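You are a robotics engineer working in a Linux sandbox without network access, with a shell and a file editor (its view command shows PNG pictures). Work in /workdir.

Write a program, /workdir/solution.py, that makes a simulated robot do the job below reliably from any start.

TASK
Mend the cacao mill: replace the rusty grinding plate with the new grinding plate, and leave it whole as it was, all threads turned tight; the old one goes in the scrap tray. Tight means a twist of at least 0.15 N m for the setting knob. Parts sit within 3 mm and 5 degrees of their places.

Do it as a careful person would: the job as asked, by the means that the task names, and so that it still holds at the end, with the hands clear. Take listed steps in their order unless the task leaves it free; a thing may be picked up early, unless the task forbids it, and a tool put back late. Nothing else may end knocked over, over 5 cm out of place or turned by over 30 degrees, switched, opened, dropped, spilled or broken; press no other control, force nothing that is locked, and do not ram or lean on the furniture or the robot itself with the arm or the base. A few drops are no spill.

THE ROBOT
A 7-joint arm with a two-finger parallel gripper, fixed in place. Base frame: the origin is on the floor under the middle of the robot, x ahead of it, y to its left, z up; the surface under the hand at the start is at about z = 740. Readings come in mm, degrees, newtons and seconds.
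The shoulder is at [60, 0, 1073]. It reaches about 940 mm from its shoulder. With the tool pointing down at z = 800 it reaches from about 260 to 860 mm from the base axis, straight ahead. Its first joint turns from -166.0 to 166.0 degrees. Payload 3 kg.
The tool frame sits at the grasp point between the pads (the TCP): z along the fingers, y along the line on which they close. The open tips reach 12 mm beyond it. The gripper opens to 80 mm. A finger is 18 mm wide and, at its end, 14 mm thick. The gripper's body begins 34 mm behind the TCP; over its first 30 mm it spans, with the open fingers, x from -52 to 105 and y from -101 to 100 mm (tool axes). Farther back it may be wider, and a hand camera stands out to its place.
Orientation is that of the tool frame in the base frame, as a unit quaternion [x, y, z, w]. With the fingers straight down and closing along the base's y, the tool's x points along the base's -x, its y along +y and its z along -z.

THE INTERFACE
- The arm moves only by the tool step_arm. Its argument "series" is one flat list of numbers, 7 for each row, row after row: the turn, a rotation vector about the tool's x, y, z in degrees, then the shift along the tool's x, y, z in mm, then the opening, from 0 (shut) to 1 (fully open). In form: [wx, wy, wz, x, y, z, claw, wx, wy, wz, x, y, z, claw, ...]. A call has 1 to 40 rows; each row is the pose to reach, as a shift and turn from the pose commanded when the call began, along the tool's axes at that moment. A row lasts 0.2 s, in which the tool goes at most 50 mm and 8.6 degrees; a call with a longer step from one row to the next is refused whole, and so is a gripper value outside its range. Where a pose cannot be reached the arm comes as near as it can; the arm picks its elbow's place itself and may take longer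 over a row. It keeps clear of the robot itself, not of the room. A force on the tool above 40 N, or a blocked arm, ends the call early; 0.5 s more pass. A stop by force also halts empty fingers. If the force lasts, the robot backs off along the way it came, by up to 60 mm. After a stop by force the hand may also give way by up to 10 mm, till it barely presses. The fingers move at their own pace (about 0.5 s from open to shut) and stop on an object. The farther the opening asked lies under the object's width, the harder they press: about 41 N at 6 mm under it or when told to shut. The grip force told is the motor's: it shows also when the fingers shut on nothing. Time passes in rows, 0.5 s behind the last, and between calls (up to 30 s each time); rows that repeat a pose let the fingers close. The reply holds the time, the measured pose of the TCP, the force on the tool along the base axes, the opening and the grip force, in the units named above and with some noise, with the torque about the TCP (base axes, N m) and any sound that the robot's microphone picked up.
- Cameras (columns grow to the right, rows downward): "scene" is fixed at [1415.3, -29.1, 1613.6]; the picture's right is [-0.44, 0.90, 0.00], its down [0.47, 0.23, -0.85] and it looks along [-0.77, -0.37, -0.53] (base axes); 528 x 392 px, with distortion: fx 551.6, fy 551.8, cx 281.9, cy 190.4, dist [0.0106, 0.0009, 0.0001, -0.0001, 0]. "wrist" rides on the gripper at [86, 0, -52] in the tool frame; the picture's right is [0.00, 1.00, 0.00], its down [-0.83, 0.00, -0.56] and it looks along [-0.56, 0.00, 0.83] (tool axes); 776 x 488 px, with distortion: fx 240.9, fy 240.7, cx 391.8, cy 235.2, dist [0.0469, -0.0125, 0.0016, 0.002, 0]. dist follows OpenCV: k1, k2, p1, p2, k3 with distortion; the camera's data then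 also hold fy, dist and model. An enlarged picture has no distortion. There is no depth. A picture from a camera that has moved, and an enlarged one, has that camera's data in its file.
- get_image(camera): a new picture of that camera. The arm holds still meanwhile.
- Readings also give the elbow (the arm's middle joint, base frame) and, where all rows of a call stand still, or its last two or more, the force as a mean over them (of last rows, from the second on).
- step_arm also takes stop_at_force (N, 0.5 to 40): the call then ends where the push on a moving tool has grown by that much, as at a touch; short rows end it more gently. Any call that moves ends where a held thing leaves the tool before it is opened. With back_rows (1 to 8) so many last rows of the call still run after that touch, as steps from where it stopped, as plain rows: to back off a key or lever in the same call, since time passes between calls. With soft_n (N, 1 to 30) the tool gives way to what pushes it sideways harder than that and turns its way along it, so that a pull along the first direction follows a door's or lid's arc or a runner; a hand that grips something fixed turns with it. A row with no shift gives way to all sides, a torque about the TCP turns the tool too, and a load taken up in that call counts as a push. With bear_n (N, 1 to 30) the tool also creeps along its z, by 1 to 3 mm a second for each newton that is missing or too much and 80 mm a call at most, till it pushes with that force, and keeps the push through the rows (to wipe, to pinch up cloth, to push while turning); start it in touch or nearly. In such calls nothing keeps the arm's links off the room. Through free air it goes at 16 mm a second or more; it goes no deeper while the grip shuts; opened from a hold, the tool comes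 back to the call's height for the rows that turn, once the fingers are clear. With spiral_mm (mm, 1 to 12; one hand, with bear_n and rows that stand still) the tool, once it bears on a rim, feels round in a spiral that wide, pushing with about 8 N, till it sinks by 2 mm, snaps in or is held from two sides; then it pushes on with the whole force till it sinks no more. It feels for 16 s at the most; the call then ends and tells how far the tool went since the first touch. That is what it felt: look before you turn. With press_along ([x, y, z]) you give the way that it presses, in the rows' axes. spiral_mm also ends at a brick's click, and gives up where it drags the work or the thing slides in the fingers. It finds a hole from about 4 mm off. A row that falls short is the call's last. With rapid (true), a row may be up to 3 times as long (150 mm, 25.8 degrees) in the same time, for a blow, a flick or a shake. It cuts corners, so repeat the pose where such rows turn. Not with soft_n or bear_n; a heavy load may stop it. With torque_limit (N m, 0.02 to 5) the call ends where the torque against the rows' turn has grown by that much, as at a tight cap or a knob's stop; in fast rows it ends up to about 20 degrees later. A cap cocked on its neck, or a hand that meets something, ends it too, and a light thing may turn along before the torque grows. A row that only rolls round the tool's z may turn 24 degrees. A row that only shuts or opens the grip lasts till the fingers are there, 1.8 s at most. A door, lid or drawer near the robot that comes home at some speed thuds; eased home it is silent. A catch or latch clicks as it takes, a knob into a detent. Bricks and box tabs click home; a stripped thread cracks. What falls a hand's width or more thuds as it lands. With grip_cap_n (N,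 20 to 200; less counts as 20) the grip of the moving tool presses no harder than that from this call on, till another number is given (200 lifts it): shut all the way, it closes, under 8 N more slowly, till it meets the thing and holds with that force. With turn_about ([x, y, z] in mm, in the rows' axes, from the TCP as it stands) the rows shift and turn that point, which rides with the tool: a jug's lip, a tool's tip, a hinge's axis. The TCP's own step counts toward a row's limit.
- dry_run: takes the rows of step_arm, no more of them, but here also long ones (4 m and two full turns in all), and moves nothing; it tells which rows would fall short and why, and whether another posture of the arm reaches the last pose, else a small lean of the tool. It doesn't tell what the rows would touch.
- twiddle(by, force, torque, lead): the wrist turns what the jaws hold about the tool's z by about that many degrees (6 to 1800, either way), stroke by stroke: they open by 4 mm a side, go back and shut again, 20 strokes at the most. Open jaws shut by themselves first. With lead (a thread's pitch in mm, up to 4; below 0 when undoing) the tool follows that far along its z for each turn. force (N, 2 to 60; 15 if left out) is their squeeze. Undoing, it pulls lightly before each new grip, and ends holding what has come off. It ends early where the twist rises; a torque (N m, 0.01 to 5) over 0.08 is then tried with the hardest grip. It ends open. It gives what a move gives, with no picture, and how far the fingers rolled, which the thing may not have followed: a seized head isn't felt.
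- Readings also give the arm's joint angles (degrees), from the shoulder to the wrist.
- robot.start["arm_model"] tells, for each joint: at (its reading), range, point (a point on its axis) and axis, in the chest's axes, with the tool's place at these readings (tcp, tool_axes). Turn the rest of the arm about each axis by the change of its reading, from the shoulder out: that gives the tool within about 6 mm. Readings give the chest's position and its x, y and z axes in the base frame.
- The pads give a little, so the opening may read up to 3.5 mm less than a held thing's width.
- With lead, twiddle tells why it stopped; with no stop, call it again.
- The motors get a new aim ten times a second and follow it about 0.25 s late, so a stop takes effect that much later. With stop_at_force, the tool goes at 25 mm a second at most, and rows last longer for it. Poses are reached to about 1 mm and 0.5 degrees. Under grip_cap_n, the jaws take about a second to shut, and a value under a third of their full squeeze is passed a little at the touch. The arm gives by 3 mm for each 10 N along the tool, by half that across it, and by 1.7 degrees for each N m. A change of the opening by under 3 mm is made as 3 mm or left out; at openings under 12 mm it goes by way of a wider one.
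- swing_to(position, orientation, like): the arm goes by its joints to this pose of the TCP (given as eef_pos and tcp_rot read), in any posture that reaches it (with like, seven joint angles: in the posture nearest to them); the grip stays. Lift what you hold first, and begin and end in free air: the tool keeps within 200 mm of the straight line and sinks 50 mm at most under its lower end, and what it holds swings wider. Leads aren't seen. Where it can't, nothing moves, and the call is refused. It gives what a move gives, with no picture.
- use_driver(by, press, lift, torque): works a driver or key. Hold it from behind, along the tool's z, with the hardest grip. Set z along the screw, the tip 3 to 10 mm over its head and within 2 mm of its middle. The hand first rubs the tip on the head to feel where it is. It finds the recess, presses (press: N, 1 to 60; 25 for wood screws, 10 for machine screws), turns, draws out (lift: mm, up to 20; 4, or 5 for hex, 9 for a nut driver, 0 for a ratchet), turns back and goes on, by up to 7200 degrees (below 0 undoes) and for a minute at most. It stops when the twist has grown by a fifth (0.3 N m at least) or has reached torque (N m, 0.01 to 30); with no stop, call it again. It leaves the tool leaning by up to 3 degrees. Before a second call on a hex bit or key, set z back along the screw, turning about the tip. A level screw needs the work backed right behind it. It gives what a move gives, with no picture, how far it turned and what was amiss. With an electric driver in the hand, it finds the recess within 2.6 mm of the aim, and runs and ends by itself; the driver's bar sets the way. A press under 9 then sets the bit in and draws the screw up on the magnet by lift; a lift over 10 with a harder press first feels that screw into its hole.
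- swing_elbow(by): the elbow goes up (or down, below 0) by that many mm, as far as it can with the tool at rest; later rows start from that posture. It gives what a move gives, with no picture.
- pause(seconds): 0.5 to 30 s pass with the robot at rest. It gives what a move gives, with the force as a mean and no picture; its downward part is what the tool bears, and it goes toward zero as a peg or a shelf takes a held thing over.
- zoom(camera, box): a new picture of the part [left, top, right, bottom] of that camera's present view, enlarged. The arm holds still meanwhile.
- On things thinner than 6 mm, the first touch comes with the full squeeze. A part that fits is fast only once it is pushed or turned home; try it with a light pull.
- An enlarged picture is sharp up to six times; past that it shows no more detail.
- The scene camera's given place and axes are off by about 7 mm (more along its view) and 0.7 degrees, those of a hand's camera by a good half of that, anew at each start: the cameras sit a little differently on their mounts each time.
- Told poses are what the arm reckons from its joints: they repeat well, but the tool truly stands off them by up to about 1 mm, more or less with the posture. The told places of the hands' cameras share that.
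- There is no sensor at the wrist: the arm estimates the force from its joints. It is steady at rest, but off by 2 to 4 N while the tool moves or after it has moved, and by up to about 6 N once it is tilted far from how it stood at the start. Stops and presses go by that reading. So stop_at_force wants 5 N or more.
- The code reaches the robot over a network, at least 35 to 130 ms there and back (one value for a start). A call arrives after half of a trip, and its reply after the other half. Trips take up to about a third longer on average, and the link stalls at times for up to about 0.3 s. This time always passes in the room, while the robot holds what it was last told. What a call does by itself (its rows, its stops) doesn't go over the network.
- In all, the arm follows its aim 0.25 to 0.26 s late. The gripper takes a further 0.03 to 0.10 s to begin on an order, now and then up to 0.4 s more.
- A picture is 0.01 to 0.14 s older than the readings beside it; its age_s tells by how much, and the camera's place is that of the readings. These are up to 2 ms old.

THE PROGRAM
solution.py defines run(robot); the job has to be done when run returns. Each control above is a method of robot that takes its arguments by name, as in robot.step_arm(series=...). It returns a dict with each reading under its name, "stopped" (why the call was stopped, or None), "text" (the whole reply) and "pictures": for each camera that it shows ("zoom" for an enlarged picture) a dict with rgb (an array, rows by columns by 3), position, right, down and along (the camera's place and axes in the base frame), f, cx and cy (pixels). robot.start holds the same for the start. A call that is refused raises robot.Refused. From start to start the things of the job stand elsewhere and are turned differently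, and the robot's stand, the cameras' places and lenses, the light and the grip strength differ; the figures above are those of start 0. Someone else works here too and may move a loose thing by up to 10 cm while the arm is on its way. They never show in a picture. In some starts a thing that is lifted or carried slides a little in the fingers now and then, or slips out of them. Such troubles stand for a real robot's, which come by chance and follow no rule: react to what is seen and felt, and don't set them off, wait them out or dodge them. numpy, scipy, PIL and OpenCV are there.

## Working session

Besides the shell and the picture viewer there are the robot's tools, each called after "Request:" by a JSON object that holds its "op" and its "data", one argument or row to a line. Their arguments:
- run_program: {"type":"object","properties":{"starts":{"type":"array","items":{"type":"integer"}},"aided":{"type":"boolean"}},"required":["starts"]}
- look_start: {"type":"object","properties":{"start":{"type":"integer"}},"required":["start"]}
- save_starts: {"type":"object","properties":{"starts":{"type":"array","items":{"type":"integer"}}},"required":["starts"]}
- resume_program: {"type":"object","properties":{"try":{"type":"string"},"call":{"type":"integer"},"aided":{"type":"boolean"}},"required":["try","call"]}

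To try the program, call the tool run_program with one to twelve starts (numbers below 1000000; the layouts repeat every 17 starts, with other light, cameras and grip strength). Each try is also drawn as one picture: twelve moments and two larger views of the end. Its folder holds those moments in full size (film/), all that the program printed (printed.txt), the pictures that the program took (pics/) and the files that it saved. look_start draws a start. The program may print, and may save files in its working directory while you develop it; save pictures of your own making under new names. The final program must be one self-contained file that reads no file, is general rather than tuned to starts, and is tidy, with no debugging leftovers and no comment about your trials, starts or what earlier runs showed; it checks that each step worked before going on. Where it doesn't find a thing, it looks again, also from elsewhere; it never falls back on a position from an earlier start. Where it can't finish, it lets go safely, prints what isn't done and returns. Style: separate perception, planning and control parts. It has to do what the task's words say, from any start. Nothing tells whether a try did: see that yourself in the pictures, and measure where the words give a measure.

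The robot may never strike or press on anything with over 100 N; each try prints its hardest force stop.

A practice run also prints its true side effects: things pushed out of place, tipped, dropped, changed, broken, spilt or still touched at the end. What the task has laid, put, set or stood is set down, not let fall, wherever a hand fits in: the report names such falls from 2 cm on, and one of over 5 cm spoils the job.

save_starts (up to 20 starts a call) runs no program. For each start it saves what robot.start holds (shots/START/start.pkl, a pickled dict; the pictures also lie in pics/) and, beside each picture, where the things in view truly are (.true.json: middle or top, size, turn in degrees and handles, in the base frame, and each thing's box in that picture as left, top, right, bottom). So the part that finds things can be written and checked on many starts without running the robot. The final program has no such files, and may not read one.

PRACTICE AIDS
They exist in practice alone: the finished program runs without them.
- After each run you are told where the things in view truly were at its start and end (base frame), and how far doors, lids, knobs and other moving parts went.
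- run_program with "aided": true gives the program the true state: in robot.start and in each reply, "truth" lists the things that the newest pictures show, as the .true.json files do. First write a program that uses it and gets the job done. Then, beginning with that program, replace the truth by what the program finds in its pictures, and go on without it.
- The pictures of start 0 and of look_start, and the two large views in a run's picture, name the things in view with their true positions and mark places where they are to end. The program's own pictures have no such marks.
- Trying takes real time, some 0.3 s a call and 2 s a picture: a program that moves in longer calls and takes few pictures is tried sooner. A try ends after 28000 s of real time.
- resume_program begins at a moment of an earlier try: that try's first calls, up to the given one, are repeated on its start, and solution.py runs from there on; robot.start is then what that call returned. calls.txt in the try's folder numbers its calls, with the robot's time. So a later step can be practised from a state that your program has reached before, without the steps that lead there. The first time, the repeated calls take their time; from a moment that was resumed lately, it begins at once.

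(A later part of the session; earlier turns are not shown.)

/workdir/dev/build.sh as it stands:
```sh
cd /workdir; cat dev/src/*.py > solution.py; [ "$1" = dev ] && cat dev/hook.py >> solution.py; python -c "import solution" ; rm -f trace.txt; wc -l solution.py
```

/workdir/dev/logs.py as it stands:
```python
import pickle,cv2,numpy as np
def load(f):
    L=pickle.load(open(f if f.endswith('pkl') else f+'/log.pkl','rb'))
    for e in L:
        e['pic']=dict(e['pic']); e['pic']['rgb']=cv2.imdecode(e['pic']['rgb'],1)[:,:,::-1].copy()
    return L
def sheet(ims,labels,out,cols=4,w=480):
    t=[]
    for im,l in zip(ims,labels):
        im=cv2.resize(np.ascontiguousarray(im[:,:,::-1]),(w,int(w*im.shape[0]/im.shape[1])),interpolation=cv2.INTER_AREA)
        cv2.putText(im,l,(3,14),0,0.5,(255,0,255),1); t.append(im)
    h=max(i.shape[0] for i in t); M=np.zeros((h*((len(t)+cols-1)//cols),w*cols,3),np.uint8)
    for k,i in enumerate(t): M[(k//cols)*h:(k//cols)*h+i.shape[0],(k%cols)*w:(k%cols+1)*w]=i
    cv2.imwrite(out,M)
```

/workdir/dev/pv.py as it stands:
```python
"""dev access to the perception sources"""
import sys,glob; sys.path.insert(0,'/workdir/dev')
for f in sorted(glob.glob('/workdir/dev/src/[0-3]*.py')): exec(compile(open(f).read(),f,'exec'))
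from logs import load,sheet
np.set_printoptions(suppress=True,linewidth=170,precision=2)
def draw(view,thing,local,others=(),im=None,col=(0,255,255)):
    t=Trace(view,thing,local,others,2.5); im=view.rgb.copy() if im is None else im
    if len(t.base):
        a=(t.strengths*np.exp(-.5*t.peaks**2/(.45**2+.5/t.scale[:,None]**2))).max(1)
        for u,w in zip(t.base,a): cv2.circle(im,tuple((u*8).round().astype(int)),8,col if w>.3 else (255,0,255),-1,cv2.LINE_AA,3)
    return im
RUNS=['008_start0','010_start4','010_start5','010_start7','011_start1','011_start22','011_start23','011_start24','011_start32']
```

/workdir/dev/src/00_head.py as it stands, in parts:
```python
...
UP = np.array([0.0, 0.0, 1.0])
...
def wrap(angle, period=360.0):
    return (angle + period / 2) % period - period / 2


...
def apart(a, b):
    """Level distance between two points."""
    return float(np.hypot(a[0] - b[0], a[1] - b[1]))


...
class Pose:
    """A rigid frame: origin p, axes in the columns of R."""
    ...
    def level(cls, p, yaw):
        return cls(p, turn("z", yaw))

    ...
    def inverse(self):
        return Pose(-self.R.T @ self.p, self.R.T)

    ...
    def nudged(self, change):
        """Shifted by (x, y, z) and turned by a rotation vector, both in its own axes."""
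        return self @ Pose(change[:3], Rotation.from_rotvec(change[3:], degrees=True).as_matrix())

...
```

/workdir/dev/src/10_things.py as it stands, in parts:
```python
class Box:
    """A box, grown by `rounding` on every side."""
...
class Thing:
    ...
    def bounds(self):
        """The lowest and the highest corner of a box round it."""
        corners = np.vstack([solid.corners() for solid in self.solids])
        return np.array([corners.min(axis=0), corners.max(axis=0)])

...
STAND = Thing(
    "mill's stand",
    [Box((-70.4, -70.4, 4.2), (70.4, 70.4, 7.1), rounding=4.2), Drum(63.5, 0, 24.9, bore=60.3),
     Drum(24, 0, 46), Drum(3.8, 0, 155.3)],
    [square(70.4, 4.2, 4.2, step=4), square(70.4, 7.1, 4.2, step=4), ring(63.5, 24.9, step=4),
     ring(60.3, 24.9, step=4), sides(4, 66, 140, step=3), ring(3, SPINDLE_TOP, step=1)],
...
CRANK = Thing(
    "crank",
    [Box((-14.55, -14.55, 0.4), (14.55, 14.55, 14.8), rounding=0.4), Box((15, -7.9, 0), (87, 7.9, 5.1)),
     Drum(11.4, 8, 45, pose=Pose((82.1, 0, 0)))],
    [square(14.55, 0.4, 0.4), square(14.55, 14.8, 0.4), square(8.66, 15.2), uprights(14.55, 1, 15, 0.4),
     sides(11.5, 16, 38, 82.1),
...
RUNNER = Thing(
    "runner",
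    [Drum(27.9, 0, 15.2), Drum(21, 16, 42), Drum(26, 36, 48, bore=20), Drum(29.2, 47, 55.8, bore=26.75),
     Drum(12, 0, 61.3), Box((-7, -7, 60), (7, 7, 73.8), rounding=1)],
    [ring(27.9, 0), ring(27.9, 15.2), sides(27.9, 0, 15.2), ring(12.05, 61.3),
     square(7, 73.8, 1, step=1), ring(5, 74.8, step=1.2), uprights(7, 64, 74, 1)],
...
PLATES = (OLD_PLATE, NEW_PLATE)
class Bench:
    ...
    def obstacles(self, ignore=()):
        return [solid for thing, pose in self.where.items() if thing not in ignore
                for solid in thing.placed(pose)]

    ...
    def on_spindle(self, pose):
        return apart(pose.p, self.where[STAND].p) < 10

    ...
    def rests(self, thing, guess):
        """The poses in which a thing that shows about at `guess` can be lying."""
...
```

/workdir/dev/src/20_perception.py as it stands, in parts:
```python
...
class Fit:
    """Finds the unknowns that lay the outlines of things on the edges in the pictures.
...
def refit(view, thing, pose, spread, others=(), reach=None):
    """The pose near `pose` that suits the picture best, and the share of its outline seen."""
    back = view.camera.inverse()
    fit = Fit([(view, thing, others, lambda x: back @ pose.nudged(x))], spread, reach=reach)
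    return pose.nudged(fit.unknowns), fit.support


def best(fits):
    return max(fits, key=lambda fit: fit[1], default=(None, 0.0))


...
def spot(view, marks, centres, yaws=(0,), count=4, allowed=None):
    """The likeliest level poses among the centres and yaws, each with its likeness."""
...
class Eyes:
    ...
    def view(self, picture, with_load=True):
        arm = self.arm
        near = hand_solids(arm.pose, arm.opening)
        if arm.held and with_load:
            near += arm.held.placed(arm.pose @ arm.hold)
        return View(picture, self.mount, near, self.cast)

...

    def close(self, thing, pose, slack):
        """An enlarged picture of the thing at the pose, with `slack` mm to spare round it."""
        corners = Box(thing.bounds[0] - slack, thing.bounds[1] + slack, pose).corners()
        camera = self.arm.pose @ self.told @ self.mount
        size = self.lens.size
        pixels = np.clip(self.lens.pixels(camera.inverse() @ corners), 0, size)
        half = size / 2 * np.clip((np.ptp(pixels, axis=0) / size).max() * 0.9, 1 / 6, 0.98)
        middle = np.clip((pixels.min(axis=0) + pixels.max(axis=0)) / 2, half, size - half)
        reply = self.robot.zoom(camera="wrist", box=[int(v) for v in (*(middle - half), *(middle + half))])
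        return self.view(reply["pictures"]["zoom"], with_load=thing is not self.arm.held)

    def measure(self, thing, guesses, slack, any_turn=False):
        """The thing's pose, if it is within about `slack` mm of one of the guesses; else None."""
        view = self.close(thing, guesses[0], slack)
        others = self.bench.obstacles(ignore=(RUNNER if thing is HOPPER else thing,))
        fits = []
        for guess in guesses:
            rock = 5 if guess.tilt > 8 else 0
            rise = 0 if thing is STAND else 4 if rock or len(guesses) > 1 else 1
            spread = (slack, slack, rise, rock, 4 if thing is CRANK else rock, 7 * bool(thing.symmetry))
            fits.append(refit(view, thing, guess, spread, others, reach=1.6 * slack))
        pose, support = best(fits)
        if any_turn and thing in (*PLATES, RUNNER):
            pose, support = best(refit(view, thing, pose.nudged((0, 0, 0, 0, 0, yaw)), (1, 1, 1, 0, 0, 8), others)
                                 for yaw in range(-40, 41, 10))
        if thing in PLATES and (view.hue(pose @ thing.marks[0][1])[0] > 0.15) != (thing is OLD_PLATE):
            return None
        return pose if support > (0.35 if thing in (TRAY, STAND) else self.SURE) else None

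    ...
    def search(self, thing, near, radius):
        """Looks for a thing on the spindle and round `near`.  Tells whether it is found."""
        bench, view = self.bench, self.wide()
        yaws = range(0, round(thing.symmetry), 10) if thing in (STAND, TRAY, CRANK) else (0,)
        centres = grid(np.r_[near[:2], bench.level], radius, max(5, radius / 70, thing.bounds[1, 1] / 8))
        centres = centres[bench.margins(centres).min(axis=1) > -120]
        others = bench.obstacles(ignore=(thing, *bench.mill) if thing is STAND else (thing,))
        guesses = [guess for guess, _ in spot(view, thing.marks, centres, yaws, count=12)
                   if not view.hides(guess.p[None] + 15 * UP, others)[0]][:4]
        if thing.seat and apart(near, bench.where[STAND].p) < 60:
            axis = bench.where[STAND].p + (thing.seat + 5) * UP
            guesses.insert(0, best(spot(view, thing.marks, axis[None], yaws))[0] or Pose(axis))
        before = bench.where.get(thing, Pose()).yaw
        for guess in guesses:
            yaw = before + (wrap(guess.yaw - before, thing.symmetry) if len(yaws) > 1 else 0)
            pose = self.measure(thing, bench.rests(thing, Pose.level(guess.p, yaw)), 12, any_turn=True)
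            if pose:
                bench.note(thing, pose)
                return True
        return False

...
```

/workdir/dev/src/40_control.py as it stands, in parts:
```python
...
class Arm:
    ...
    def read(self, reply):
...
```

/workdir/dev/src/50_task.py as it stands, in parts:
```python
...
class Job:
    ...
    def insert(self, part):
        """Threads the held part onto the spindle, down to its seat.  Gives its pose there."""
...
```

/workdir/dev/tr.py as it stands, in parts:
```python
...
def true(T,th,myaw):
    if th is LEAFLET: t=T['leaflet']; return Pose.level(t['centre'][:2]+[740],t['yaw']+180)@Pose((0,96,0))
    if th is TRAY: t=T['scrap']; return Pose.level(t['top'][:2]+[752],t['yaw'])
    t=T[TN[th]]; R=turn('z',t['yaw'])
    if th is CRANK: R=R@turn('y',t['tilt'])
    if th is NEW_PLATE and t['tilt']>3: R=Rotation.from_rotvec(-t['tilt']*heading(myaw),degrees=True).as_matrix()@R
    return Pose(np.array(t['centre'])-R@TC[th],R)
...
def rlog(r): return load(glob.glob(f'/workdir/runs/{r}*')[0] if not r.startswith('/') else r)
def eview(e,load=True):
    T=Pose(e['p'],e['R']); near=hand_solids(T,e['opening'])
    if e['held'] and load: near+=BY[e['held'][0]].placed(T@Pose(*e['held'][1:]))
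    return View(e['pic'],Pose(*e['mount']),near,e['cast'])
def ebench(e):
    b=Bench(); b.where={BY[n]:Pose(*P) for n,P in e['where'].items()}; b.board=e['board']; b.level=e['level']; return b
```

View /tmp/s.png

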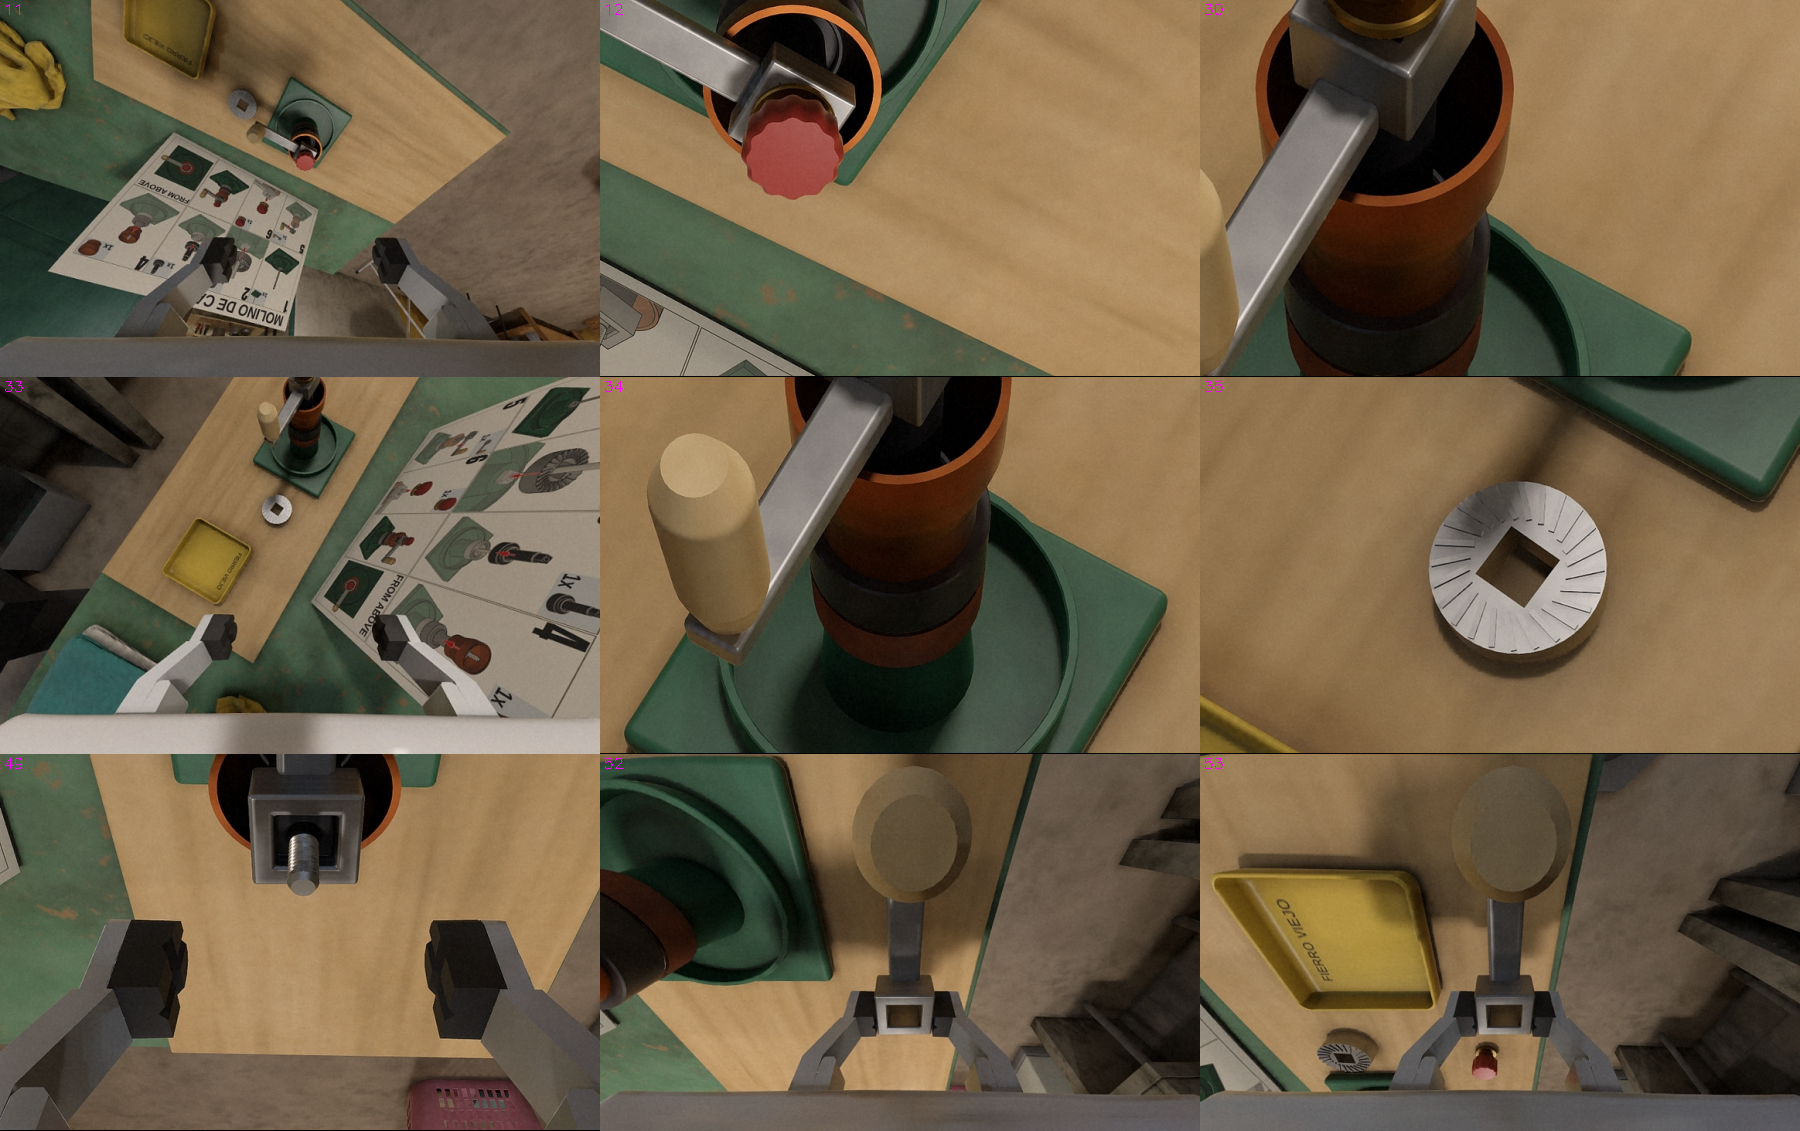

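```bash
cd /workdir && python - <<'E'
import re
p='dev/src/20_perception.py'; s=open(p).read()
s=s.replace('''def best(fits):
''','''def best_turn(view, thing, poses, others):
    """Like refit, for a thing that may be turned any way about its axis from any of the poses."""
    back, fits = view.camera.inverse(), []
    for pose, yaw in itertools.product(poses, np.arange(0, thing.symmetry, 10)):
        turned = pose.nudged((0, 0, 0, 0, 0, wrap(yaw, thing.symmetry)))
        fit = Fit([(view, thing, others, lambda x: back @ turned.nudged(x))],
                  (1, 1, 1, 0, 3 * (thing is CRANK), 8))
        fits.append((turned.nudged(fit.unknowns), fit.support, (fit.support - 0.3) * len(fit.peaks) ** 0.5))
    return max(fits, key=lambda fit: fit[2])[:2]


def best(fits):
''')
s=s.replace('''    def close(self, thing, pose, slack):
        """An enlarged picture of the thing at the pose, with `slack` mm to spare round it."""
        corners = Box(thing.bounds[0] - slack, thing.bounds[1] + slack, pose).corners()
''','''    def close(self, thing, pose, slack, any_turn=False):
        """An enlarged picture of the thing at the pose, with `slack` mm to spare round it."""
        low, high = thing.bounds + [[-slack], [slack]]
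        if any_turn:
            low, high = np.r_[-high[0], -high[0], low[2]], np.r_[high[0], high[0], high[2]]
        corners = Box(low, high, pose).corners()
''')
s=s.replace('''        view = self.close(thing, guesses[0], slack)
''','''        view = self.close(thing, guesses[0], slack, any_turn)
''')
s=s.replace('''        if any_turn and thing in (*PLATES, RUNNER):
            pose, support = best(refit(view, thing, pose.nudged((0, 0, 0, 0, 0, yaw)), (1, 1, 1, 0, 0, 8), others)
                                 for yaw in range(-40, 41, 10))
''','''        if any_turn and thing in (*PLATES, RUNNER, CRANK):
            threaded = guesses if len(guesses) > 1 and self.bench.on_spindle(guesses[0]) else []
            pose, support = best_turn(view, thing, [pose, *threaded], others)
''')
s=s.replace('''        if thing.seat and apart(near, bench.where[STAND].p) < 60:
            axis = bench.where[STAND].p + (thing.seat + 5) * UP
            guesses.insert(0, best(spot(view, thing.marks, axis[None], yaws))[0] or Pose(axis))
        before = bench.where.get(thing, Pose()).yaw
        for guess in guesses:
            yaw = before + (wrap(guess.yaw - before, thing.symmetry) if len(yaws) > 1 else 0)
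''','''        before = bench.where.get(thing, Pose())
        if thing.seat and apart(before.p, bench.where[STAND].p) < 60:
            guesses.insert(0, Pose.level(bench.where[STAND].p, before.yaw))
        for guess in guesses:
            yaw = before.yaw + (wrap(guess.yaw - before.yaw, thing.symmetry) if len(yaws) > 1 else 0)
''')
open(p,'w').write(s)
E
cat > /tmp/a.py <<'E'
import sys,time; sys.path.insert(0,'/workdir/dev')
from tr import *
L=rlog('014')
for k in (11,17,23,29,12,18,24,30,49,50):
    e=L[k]; v=eview(e); b=ebench(e); P=true(e['truth'],CRANK,0)
    others=b.obstacles(ignore=(CRANK,))
    for yaw in (3,45,186):
        g=b.rests(CRANK,Pose.level(b.where[STAND].p,yaw))
        t=time.time(); Q,s=best_turn(v,CRANK,g[:1],others); print(k,yaw,Q.p-P.p,round(Q.yaw,1),round(Q.tilt,1),round(s,2),round(time.time()-t,1))
E
python /tmp/a.py
```

```text
11 3 [-0.8   0.63  0.77] -179.4 0.5 0.56 3.9
11 45 [-0.66  0.7   0.75] -179.1 0.9 0.55 3.7
11 186 [-0.66  0.7   0.75] -179.1 0.9 0.54 3.7
17 3 [-0.36  0.37  0.48] -179.5 1.3 0.62 3.7
17 45 [-0.37  0.37  0.48] -179.5 1.3 0.62 3.7
17 186 [-0.39  0.44  0.57] -179.4 1.4 0.62 3.6
23 3 [-0.81  0.9   0.61] -179.4 1.4 0.6 3.4
23 45 [-0.84  0.92  0.59] -179.4 1.2 0.6 3.5
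23 186 [-0.82  0.9   0.62] -179.4 1.4 0.6 3.5
29 3 [-0.89  0.36  0.69] 179.9 1.5 0.57 1.9
29 45 [-0.87  0.33  0.69] 179.9 1.5 0.57 1.9
29 186 [-0.87  0.33  0.69] 179.9 1.5 0.57 1.9
12 3 [-0.06  0.47  0.59] -179.7 1.5 0.75 3.4
12 45 [-0.08  0.45  0.6 ] -179.8 1.4 0.75 3.3
12 186 [-0.07  0.45  0.6 ] -179.8 1.4 0.75 3.5
18 3 [-0.1   0.22  0.43] -179.5 1.2 0.77 3.5
18 45 [-0.1   0.23  0.43] -179.5 1.2 0.77 3.6
18 186 [-0.1   0.22  0.44] -179.5 1.2 0.77 3.5
24 3 [-0.87  0.98  0.82] -179.2 1.4 0.72 3.4
24 45 [-0.87  0.98  0.82] -179.3 1.3 0.73 3.4
24 186 [-0.91  1.    0.84] -179.2 1.1 0.73 3.2
30 3 [-0.83  0.32  0.31] -179.8 1.5 0.77 2.0
30 45 [-0.84  0.3   0.33] -179.8 1.5 0.75 2.1
30 186 [-0.85  0.3   0.35] -179.8 1.5 0.75 2.1
49 3 [-0.96  0.33  0.11] -179.5 3.9 0.85 4.1
49 45 [-0.99  0.43  0.09] -179.3 3.7 0.85 4.1
49 186 [-0.99  0.43  0.09] -179.3 3.7 0.85 4.2
50 3 [-0.59  0.45  0.2 ] -179.4 4.2 0.84 4.2
50 45 [-0.59  0.47  0.19] -179.3 4.2 0.84 4.1
50 186 [-0.6   0.47  0.19] -179.3 4.2 0.84 4.0
```

```bash
cd /workdir && sh dev/build.sh dev
```

```text
1713 solution.py
```

Request:
{"op": "run_program", "data": {
  "starts": [32],
  "aided": true
}}

```text
start 32: the program ran to its end; ended at 897 s after 388 calls; force stops 0; side effects: none; picture: runs/015_start32/film.png
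truly, at the start (base frame, mm): grinding plate middle [570.0, -486.0, 760.0], turned 84.0 degrees; mill runner middle [705.0, -467.0, 851.0], turned -180.0 degrees; copper hopper middle [705.0, -467.0, 850.0], turned -180.0 degrees; mill crank middle [665.0, -467.0, 898.0], turned -180.0 degrees; setting knob middle [705.0, -467.0, 905.0], turned -180.0 degrees; rusty grinding plate middle [705.0, -467.0, 806.0], turned -180.0 degrees; scrap top [425.0, -427.0, 756.0], turned -180.0 degrees; scrap tray middle [425.0, -427.0, 762.0], turned -180.0 degrees; folded teal t-shirt middle [132.0, -413.0, 771.0], turned -179.0 degrees; folded white t-shirt middle [135.0, -411.0, 750.0], turned 179.0 degrees; yellow t-shirt middle [149.0, -660.0, 768.0], its own corners (two of the hem, then the upper outer ends) [[167.0, -597.0, 742.0], [80.0, -626.0, 742.0], [53.0, -656.0, 741.0], [232.0, -616.0, 741.0]], the middle of its top edge [128.0, -760.0, 742.0], 20% lying open
truly, at the end (base frame, mm): grinding plate middle [700.0, -470.0, 806.0], turned 86.0 degrees; mill runner middle [699.0, -471.0, 851.0], turned 177.0 degrees; copper hopper middle [699.0, -471.0, 850.0], turned 176.0 degrees; mill crank middle [660.0, -467.0, 899.0], turned 174.0 degrees; setting knob middle [700.0, -470.0, 904.0], turned 148.0 degrees; rusty grinding plate middle [426.0, -444.0, 764.0], turned 19.0 degrees; scrap top [425.0, -427.0, 756.0], turned -180.0 degrees; cacao mill stand middle [700.0, -470.0, 830.0], turned 176.0 degrees; cacao mill work board middle [705.0, -427.0, 746.0], turned -180.0 degrees; leaflet middle [652.0, -743.0, 873.0], turned 175.0 degrees; scrap tray middle [425.0, -427.0, 762.0], turned -180.0 degrees
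Done: find the mill, the tray and the new plate
Done: unscrew the setting knob
Done: take off the crank
Done: take off the runner and hopper
Done: put the rusty plate in the scrap tray
Done: fit the new plate
Done: fit the runner and hopper
Done: fit the crank
Done: screw the setting knob tight
Done: see that the rusty plate is still in the tray
```

```bash
cd /workdir && ls runs | tail -3 && cat runs/015_start32/trace.txt | cut -c1-190
```

```text
013_start32
014_start32
015_start32
   0.0 mill [ 704. -472.  752.] 10 crank -175 leaflet (array([ 644. , -658.8,  739.7]), -4) [ 1.5 -1.1]
   9.5   at [ 680.3 -431.8 1109.1] [-60.  -0.  -0.] q [-36.  46.   2.  44.  -2.  90.  26.] gap 288
   9.5 mill [ 702. -462.  752.] 0 crank -175 leaflet (array([ 663.6, -647.6,  738.7]), -5) [ 2.8 -2. ]
   9.5   measure mill's stand err [ 0.9 -0.9 -0. ] yaw 0.3 tilt 0/0 sup 0.54 #1
  18.8   at [ 540.5 -564.   875.8] [-150.  -40.    0.] q [-62.  49.   6.  78.  42.  60.  68.] gap 87
  25.1   at [ 710.9 -475.4  979.3] [-60.  15.  -0.] q [-37.  46.   3.  66. -11.  54.  30.] gap 152
  29.0   at [ 714.4 -466.2  979.3] [15. 15. -0.] q [-52.  52.  24.  60.  -8.  62. -50.] gap 149
  33.2   at [ 705.6 -401.4  969.7] [90.  0. -0.] q [ -51.   50.   32.   64.  -25.   72. -111.] gap 154
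  33.2 calibrated [ 0.4  0.  -7.8] [-0.2 -0.2 -0.2] err [-0.3  0.4  0.4] yaw 0.3 tilt 0/0 752.4231283377304 0.6671577878766555
  41.3   at [ 681.2 -426.3 1108.9] [-60.   0.   0.] q [-38.  44.   8.  47.  -6.  89.  27.] gap 287
  41.3 mill [ 704.7 -466.6  752.4] 0 crank -175 leaflet (array([ 660.1, -648.7,  743.5]), -5) [ 3.1 -2.5]
  41.3 FIND crank
  41.3   measure crank err [ 0.1 -0.3  0.2] yaw 0.7 tilt 2/2 sup 0.73 #12
  41.3 FIND scrap tray
  41.3   measure scrap tray NONE true [425.0, -427.0, 762.0] yaw -180.0 tilt 0 sup 0.10 #14
  41.3   measure scrap tray err [-0.1 -1.1  0.1] yaw 0.4 tilt 0/0 sup 0.60 #15
  41.3 FIND new plate
  41.3   measure new plate err [ 0.4 -0.1  0.8] yaw 0.6 tilt 0/0 sup 0.78 #17
  41.3 FETCH setting knob
  69.4   at [ 704.5 -466.5  959.4] [-59.  -0.  -0.] q [-40.  60.   9.  41.  -8.  79.  26.] gap 135
  69.4   measure setting knob err [0.2 0.9 0.7] yaw 0.0 tilt 0/0 sup 0.69 #18
  73.6   feel True [ 0.2 -0.3 -0.5] [ 0.4 -1.1  1.6]
  78.8   measure setting knob err [0.4 0.7 0.6] yaw 0.0 tilt 0/0 sup 0.71 #19
  88.1   measure setting knob err [0.5 0.9 0.6] yaw 0.0 tilt 0/0 sup 0.73 #20
 121.2   twiddle -360  [ 705.3 -466.5  915.4] [ 0.7 -2.   1.9] [ -45.   63.   21.   45.  -20.   75. -134.]
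 127.5   measure setting knob err [0.5 0.7 0.6] yaw -0.0 tilt 0/0 sup 0.73 #21
 156.6   twiddle -360  [ 705.4 -466.5  916.8] [ 0.5 -0.9  1.9] [ -43.   63.   16.   44.  -14.   75. -136.]
 162.9   measure setting knob err [0.6 0.7 0.7] yaw -0.0 tilt 0/0 sup 0.74 #22
 188.3   twiddle -360  [ 705.4 -466.1  917.5] [0.9 0.1 1.7] [ -42.   62.   13.   44.  -12.   75. -136.]
 194.5   measure setting knob err [0.5 0.7 0.9] yaw -0.0 tilt 0/0 sup 0.75 #23
 221.5   twiddle -360  [ 705.8 -466.6  918.9] [-0.9 -1.8  3.4] [ -41.   62.   12.   45.  -11.   74. -138.]
 227.8   measure setting knob err [0.4 0.6 0.4] yaw 0.0 tilt 0/0 sup 0.75 #24
 255.2   twiddle -360  [ 705.6 -466.9  920. ] [-0.5 -2.   3.2] [ -41.   62.   11.   44.  -10.   75. -137.]
 261.6   measure setting knob err [0.7 0.5 0.5] yaw -0.0 tilt 0/0 sup 0.74 #25
 291.3   twiddle -360  [ 705.3 -466.3  921.5] [-0.3 -0.9  1.9] [ -40.   62.   10.   44.  -10.   75. -137.]
 297.4   measure setting knob err [0.6 0.7 0.9] yaw 0.0 tilt 0/0 sup 0.74 #26
 308.1    !! it has come off its thread and is still held [] [705.4, -466.7, 927.0] [0.1, -1.7, 1.3] [-43.3, 62.1, 17.1, 43.7, -15.5, 75.9, -185.7]
 308.1   twiddle -360 it has come off its thread and is still held [ 705.4 -466.7  927. ] [ 0.1 -1.7  1.3] [ -43.   62.   17.   44.  -16.   76. -186.]
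 309.5   shut 26.4 [ 0.1 -1.9  1.3]
 311.8   held setting knob err [0.5 0.5 0.2] yaw 0.0 tilt 0/0 ('slid', array([ 0.4,  0. , -0.1]), 0.0) sup 0.73 #27
 311.8 PARK 
 316.1   at [ 583.6 -326.7  818.5] [154.   0.   0.] q [ -50.   35.   18.  111.  -18.   36. -175.] gap 87
 316.1   held setting knob err [-0.1  0.2  0.6] yaw -0.0 tilt 0/0 ('slid', array([-0. ,  0. ,  0.1]), 0.0) sup 0.71 #29
 321.7   feel False [-0.1 -0.3 16.2] [ 0.5 -0.8  3.2]
 325.0   measure setting knob err [-0.4 -1.1  1.1] yaw 0.0 tilt 0/0 sup 0.65 #30
 325.0 FETCH crank
 332.2   at [ 704.6 -466.5  936.1] [ 1. -0.  0.] q [-35.  60.  -3.  44.   3.  76. -38.] gap 122
 332.2   measure crank err [-0.6 -0.   0.3] yaw 0.6 tilt 4/5 sup 0.84 #31
 340.7   feel True [-0.5  0.2 -0.1] [ 1.7 -2.4  1.5]
 345.9   measure crank err [-0.3 -0.   0.3] yaw 0.6 tilt 4/5 sup 0.84 #32
 353.1   shut 29.8 [ 1.8 -2.3  1.5]
 355.4   held crank err [-0.  -0.2  1.5] yaw 0.6 tilt 5/5 ('slid', array([ 0.6,  0. , -0.9]), 0.0) sup 0.78 #33
 355.4 PARK 
 359.9   at [ 745.2 -327.1  821.5] [ 0. -4. -0.] q [-23.  59.  -3.  62.   1.  62. -26.] gap 100
 359.9   held crank err [-0.8  0.6  1.3] yaw 0.5 tilt 0/1 ('slid', array([-0.1,  0. ,  0.1]), 0.0) sup 0.80 #35
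 366.0   feel False [ 0.4 -0.3 16.6] [-1.7 -1.1  3.3]
 369.5   measure crank err [ 0.2  0.8 -0.6] yaw 0.6 tilt 0/0 sup 0.72 #36
 369.5 FETCH runner
 378.1   at [ 704.4 -466.2  998. ] [ 1. 10. -0.] q [-37.  47.  -0.  60.   7.  65. -41.] gap 183
 378.1   measure runner err [-0.2  0.3  1.4] yaw -1.0 tilt 0/0 sup 0.84 #37
 384.2   feel True [-0.1  0.8 -0.4] [ 1.7 -2.1  2.9]
 389.5   measure runner err [-0.2  0.7  0.9] yaw 0.2 tilt 0/0 sup 0.78 #38
 396.7   shut 15.8 [ 0.7 -0.8  2.1]
 400.8   held runner err [0.2 1.3 0.5] yaw 0.2 tilt 1/0 ('slid', array([ 0.2, -0. , -0. ]), 0.0) sup 0.76 #39
 400.8 PARK 
 405.6   at [ 545.3 -386.6  874.4] [ 0. 10. -0.] q [-40.  25.   0. 118.  12.  30. -50.] gap 172
 405.6   held runner err [ 0.1  1.6 -0.1] yaw 0.2 tilt 0/1 ('slid', array([ 0., -0.,  0.]), 0.0) sup 0.82 #41
 411.2   feel False [ 0.1 -0.  15.8] [ 0.7 -2.7 -0.2]
 414.5   measure runner err [-0.6  1.   1.1] yaw 0.4 tilt 0/0 sup 0.78 #42
 414.5 FETCH rusty plate
 421.3   at [ 703.9 -467.1  938.3] [ 75. -42.  -0.] q [-22.  51. -10.  68. -40.  58. -82.] gap 115
 421.3   measure rusty plate err [-1.3  1.2  0.1] yaw 0.5 tilt 0/0 sup 0.91 #43
 427.4   feel True [-0.  -0.4  0.1] [ 2.5 -3.2  2.3]
 430.5   measure rusty plate err [-0.8  1.4 -0.6] yaw 0.3 tilt 0/0 sup 0.91 #44
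 433.5   shut 55.2 [ 4.7 -3.3  2. ]
 437.9   held rusty plate err [-0.4  1.4  0.2] yaw 0.3 tilt 0/0 ('slid', array([ 0.3, -0. , -0.5]), 0.1) sup 0.88 #45
 445.6   at [ 425.  -445.   816.8] [-85. -42.   0.] q [-40.  50. -22.  85.  32.  90.  12.] gap 92
 445.6   measure scrap tray err [ 0.8 -0.5 -0.5] yaw 0.5 tilt 0/0 sup 0.63 #46
 445.6   held rusty plate err [0.2 0.3 0.3] yaw 1.0 tilt 0/1 ('slid', array([-0.5,  0. , -0.3]), 1.8) sup 0.88 #47
 451.0   feel False [-0.2  0.  16.8] [ 0.4 -0.2 -1.5]
 454.3   measure rusty plate err [ 0.5 -0.2 -0.5] yaw 0.7 tilt 0/0 sup 0.87 #48
 454.3 FETCH new plate
 458.2   at [ 570.2 -486.   815.4] [-140.  -42.    0.] q [-40.  52. -17.  83.  64.  67.  52.] gap 103
 458.2   measure new plate err [-0.3 -0.8  0. ] yaw 0.9 tilt 0/0 sup 0.90 #49
 463.0   feel True [-0.2  0.3  0.2] [ 1.7 -0.9 -0.6]
 468.1   measure new plate err [-0.1 -0.9 -0. ] yaw 0.8 tilt 0/0 sup 0.79 #50
 475.3   shut 55.8 [ 0.7 -1.   0. ]
 477.6   held new plate err [-0.4  0.2  1. ] yaw 0.1 tilt 0/0 ('slid', array([1. , 0. , 0.4]), 0.3) sup 0.87 #51
 477.6 INSERT new plate
 482.2   at [ 704.5 -467.1  937.1] [-135.  -41.    0.] q [-37.  60. -16.  51.  57.  79.  73.] gap 115
 482.2   measure mill's stand err [ 0.4 -1.   0.4] yaw 0.4 tilt 0/0 sup 0.73 #52
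 482.2   held new plate err [-0.8  0.7  0.4] yaw 0.0 tilt 0/0 ('slid', array([-0.,  0.,  0.]), 0.1) sup 0.88 #53
 498.0   feel False [-0.   1.  10.3] [-0.3 -2.2 -0.4]
 513.1    !! stopped in row 10: it sank and bears again, or is held from two sides; the commanded pose is now the measured one [] [704.3, -466.3, 814.2] [0.9, -1.3, 1.4] [-39.2, 73.0, -11.8,
 513.1   spiral [ 704.3 -466.3  814.2]
 517.8   measure new plate err [ 0.  -1.2  0.3] yaw 0.6 tilt 0/0 sup 0.92 #54
 517.8 FETCH runner
 523.6   at [ 545.  -386.6  873.9] [-89.  10.  -0.] q [ -5.  30. -32. 117.  14.  32.  45.] gap 139
 523.6   measure runner err [-0.2  0.   0.9] yaw 0.5 tilt 0/0 sup 0.74 #55
 528.8   feel True [ 0.3  0.2 -0. ] [ 1.7 -3.3  3.3]
 529.9   measure runner err [-0.2 -0.   0.8] yaw 0.3 tilt 0/0 sup 0.76 #56
 533.0   shut 15.8 [ 0.9 -3.2  2.9]
 535.2   held runner err [0.4 0.5 1.1] yaw 0.1 tilt 0/0 ('slid', array([ 0.8,  0. , -0.4]), 0.0) sup 0.82 #57
 535.2 INSERT runner
 540.1   at [ 705.5 -469.3  996.8] [-89.  10.   0.] q [-19.  54. -29.  54.  16.  70.  49.] gap 181
 540.1   measure mill's stand err [-0.5 -0.3  0.4] yaw 0.4 tilt 0/0 sup 0.74 #58
 540.1   held runner err [0.5 0.5 0.4] yaw -0.3 tilt 0/0 ('slid', array([-0.1,  0. ,  0.1]), 0.0) sup 0.77 #59
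 554.9   feel False [0.2 0.  5. ] [ 0.  -0.1  0.5]
 559.1   measure runner err [-0.1 -0.   1. ] yaw -0.9 tilt 0/0 sup 0.74 #60
 559.1   measure hopper [ 705.1 -467.1  814.4] yaw -180 tilt 0 sup 0.90 #61
 559.1 FETCH crank
 565.7   at [ 746.1 -327.3  820.7] [ 0.  0. -0.] q [-21.  57.  -7.  68.   7.  55. -29.] gap 98
 565.7   measure crank err [ 0.7  0.8 -1.3] yaw 0.4 tilt 0/0 sup 0.70 #62
 574.9   feel True [ 0.5 -0.8 -0.5] [ 1.3 -0.4  0.1]
 580.1   measure crank err [ 1.9  0.7 -1.5] yaw 1.0 tilt 1/0 sup 0.64 #63
 587.4   shut 29.8 [ 1.5 -1.3  1.2]
 589.9   held crank err [-0.8  0.5  0.5] yaw -0.4 tilt 0/1 ('slid', array([ 2.2,  0. , -1.7]), 0.0) sup 0.81 #64
 589.9 INSERT crank
 594.4   at [ 707.  -466.4  934.5] [ 0. -1.  0.] q [-33.  63.  -8.  40.   7.  78. -38.] gap 120
 594.4   measure mill's stand err [-0.9  1.   0.4] yaw 0.5 tilt 0/0 sup 0.46 #65
 594.4   held crank err [-0.7  0.7  0.2] yaw 0.2 tilt 0/1 ('slid', array([ 0., -0., -0.]), 0.0) sup 0.80 #66
 607.1   feel False [ 0.3 -0.6  4.3] [ 0.2 -2.2  2.7]
 610.4   measure crank err [-0.5 -0.2  1. ] yaw 0.5 tilt 4/5 sup 0.87 #67
 610.4 FETCH setting knob
 619.6   at [ 583.8 -328.1  818.2] [-26.   0.   0.] q [-22.  34. -10. 112.  10.  35. -13.] gap 86
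 619.6   measure setting knob err [-0.3  0.6  1.5] yaw 0.0 tilt 0/0 sup 0.68 #68
 623.9   feel True [ 0.7 -0.5  0.2] [ 2.1 -1.2  0.4]
 629.0   measure setting knob err [-0.2  0.6  0.9] yaw 0.0 tilt 0/0 sup 0.70 #69
 635.2   shut 26.4 [ 1.2 -2.   1.5]
 637.5   held setting knob err [-0.6  1.1  0.3] yaw 0.0 tilt 0/0 ('slid', array([-0.2,  0. ,  0.1]), 0.0) sup 0.75 #70
 637.5 INSERT setting knob
 641.7   at [ 704.5 -466.3  959.4] [-60.  -0.   0.] q [-29.  61. -16.  41.  14.  80.  20.] gap 145
 641.7   measure mill's stand err [-0.2  0.8  0.4] yaw 0.5 tilt 0/0 sup 0.75 #71
 641.7   held setting knob err [-0.5  0.6  0.2] yaw -0.0 tilt 0/0 ('slid', array([ 0.,  0., -0.]), 0.0) sup 0.73 #72
 647.0   feel False [0.2 0.8 7.5] [ 0.3 -1.6  2.9]
 664.3   spiral [ 699.4 -469.   924.2]
 667.8    !! stopped in row 10: it sank and bears again, or is held from two sides; the commanded pose is now the measured one [] [699.5, -469.0, 924.2] [-4.7, 4.3, 5.6] [-28.7, 60.0, -15.8,
 667.8   spiral [ 699.5 -469.   924.2]
 671.7    !! stopped in row 10: it sank and bears again, or is held from two sides; the commanded pose is now the measured one [] [699.3, -468.9, 924.2] [5.7, -2.7, 2.4] [-28.5, 59.2, -15.8,
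 671.7   spiral [ 699.3 -468.9  924.2]
 671.7 BACK_OFF 
 674.9   at [ 704.1 -465.8  959.4] [-59.  -0.  -0.] q [-30.  61. -15.  41.  13.  80.  20.] gap 146
 674.9   measure mill's stand err [-0.3  0.3  0.4] yaw 0.9 tilt 0/0 sup 0.78 #73
 674.9   held setting knob err [0.  1.1 0.8] yaw 0.0 tilt 0/1 ('slid', array([-0. ,  0. ,  2.4]), 0.0) sup 0.74 #74
 684.5   feel False [-0.4  0.6  4.8] [-0.9 -1.6  1.2]
 691.9   measure setting knob err [-1.7  0.1  0.8] yaw -0.0 tilt 0/0 sup 0.74 #75
 716.1   twiddle 360  [ 700.1 -470.2  921.5] [ 1.2 -3.2  0.7] [-29.  61. -16.  46.  14.  74.  46.]
 722.5   measure setting knob err [-1.5 -0.1  0.5] yaw 0.0 tilt 0/0 sup 0.74 #76
 746.9   twiddle 360  [ 699.5 -469.2  919.3] [ 2.4 -1.1  2.4] [-29.  60. -15.  48.  13.  73.  46.]
 753.5   measure setting knob err [-1.5 -0.1  0.2] yaw 0.0 tilt 0/0 sup 0.73 #77
 774.7   twiddle 360  [ 699.5 -468.9  917.8] [ 0.6 -1.8  2.1] [-29.  60. -14.  48.  13.  73.  46.]
 781.1   measure setting knob err [-1.6 -0.2  1. ] yaw -0.0 tilt 0/0 sup 0.73 #78
 804.2   twiddle 360  [ 699.5 -469.4  916.8] [ 0.3 -3.   2.6] [-29.  61. -14.  48.  12.  73.  46.]
 810.3   measure setting knob err [-1.8 -0.1  0.7] yaw -0.0 tilt 0/0 sup 0.73 #79
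 833.7   twiddle 360  [ 699.5 -469.9  915.9] [-0.3 -0.8  1.4] [-30.  60. -14.  48.  12.  72.  46.]
 839.8   measure setting knob err [-2.   0.   0.6] yaw -0.0 tilt 0/0 sup 0.73 #80
 859.8   twiddle 360  [ 699.6 -469.   914.7] [ 0.7 -1.8  3. ] [-30.  60. -14.  48.  12.  72.  46.]
 866.1   measure setting knob err [-1.9  0.   0.1] yaw -0.0 tilt 0/0 sup 0.72 #81
 888.2    !! the twist at the wrist rose to the torque asked for [] [699.7, -469.2, 912.5] [0.9, 0.0, 3.6] [-29.0, 60.9, -15.4, 47.8, 13.9, 72.8, 58.5]
 888.2   twiddle 360 the twist at the wrist rose to the torque asked for [ 699.7 -469.2  912.5] [ 0.6 -0.1  3.4] [-29.  61. -15.  48.  14.  73.  58.]
 891.3   measure setting knob err [ 0.1 -0.2  0.8] yaw 0.0 tilt 0/0 sup 0.67 #82
 894.2   at [ 676.  -429.1 1109.3] [-60.  -0.   0.] q [-29.  43. -11.  49.   8.  88.  22.] gap 288
 894.2   measure scrap tray err [-0.1 -1.1 -0.5] yaw 0.4 tilt 0/0 sup 0.59 #83
 894.2   measure rusty plate err [-0.2 -0.7 -0.2] yaw 0.6 tilt 0/0 sup 0.79 #84
 896.5   at [ 676.  -429.1 1109.4] [-60.  -0.   0.] q [-29.  44. -11.  49.   8.  88.  22.] gap 288
 896.5 END 81.226439075
```

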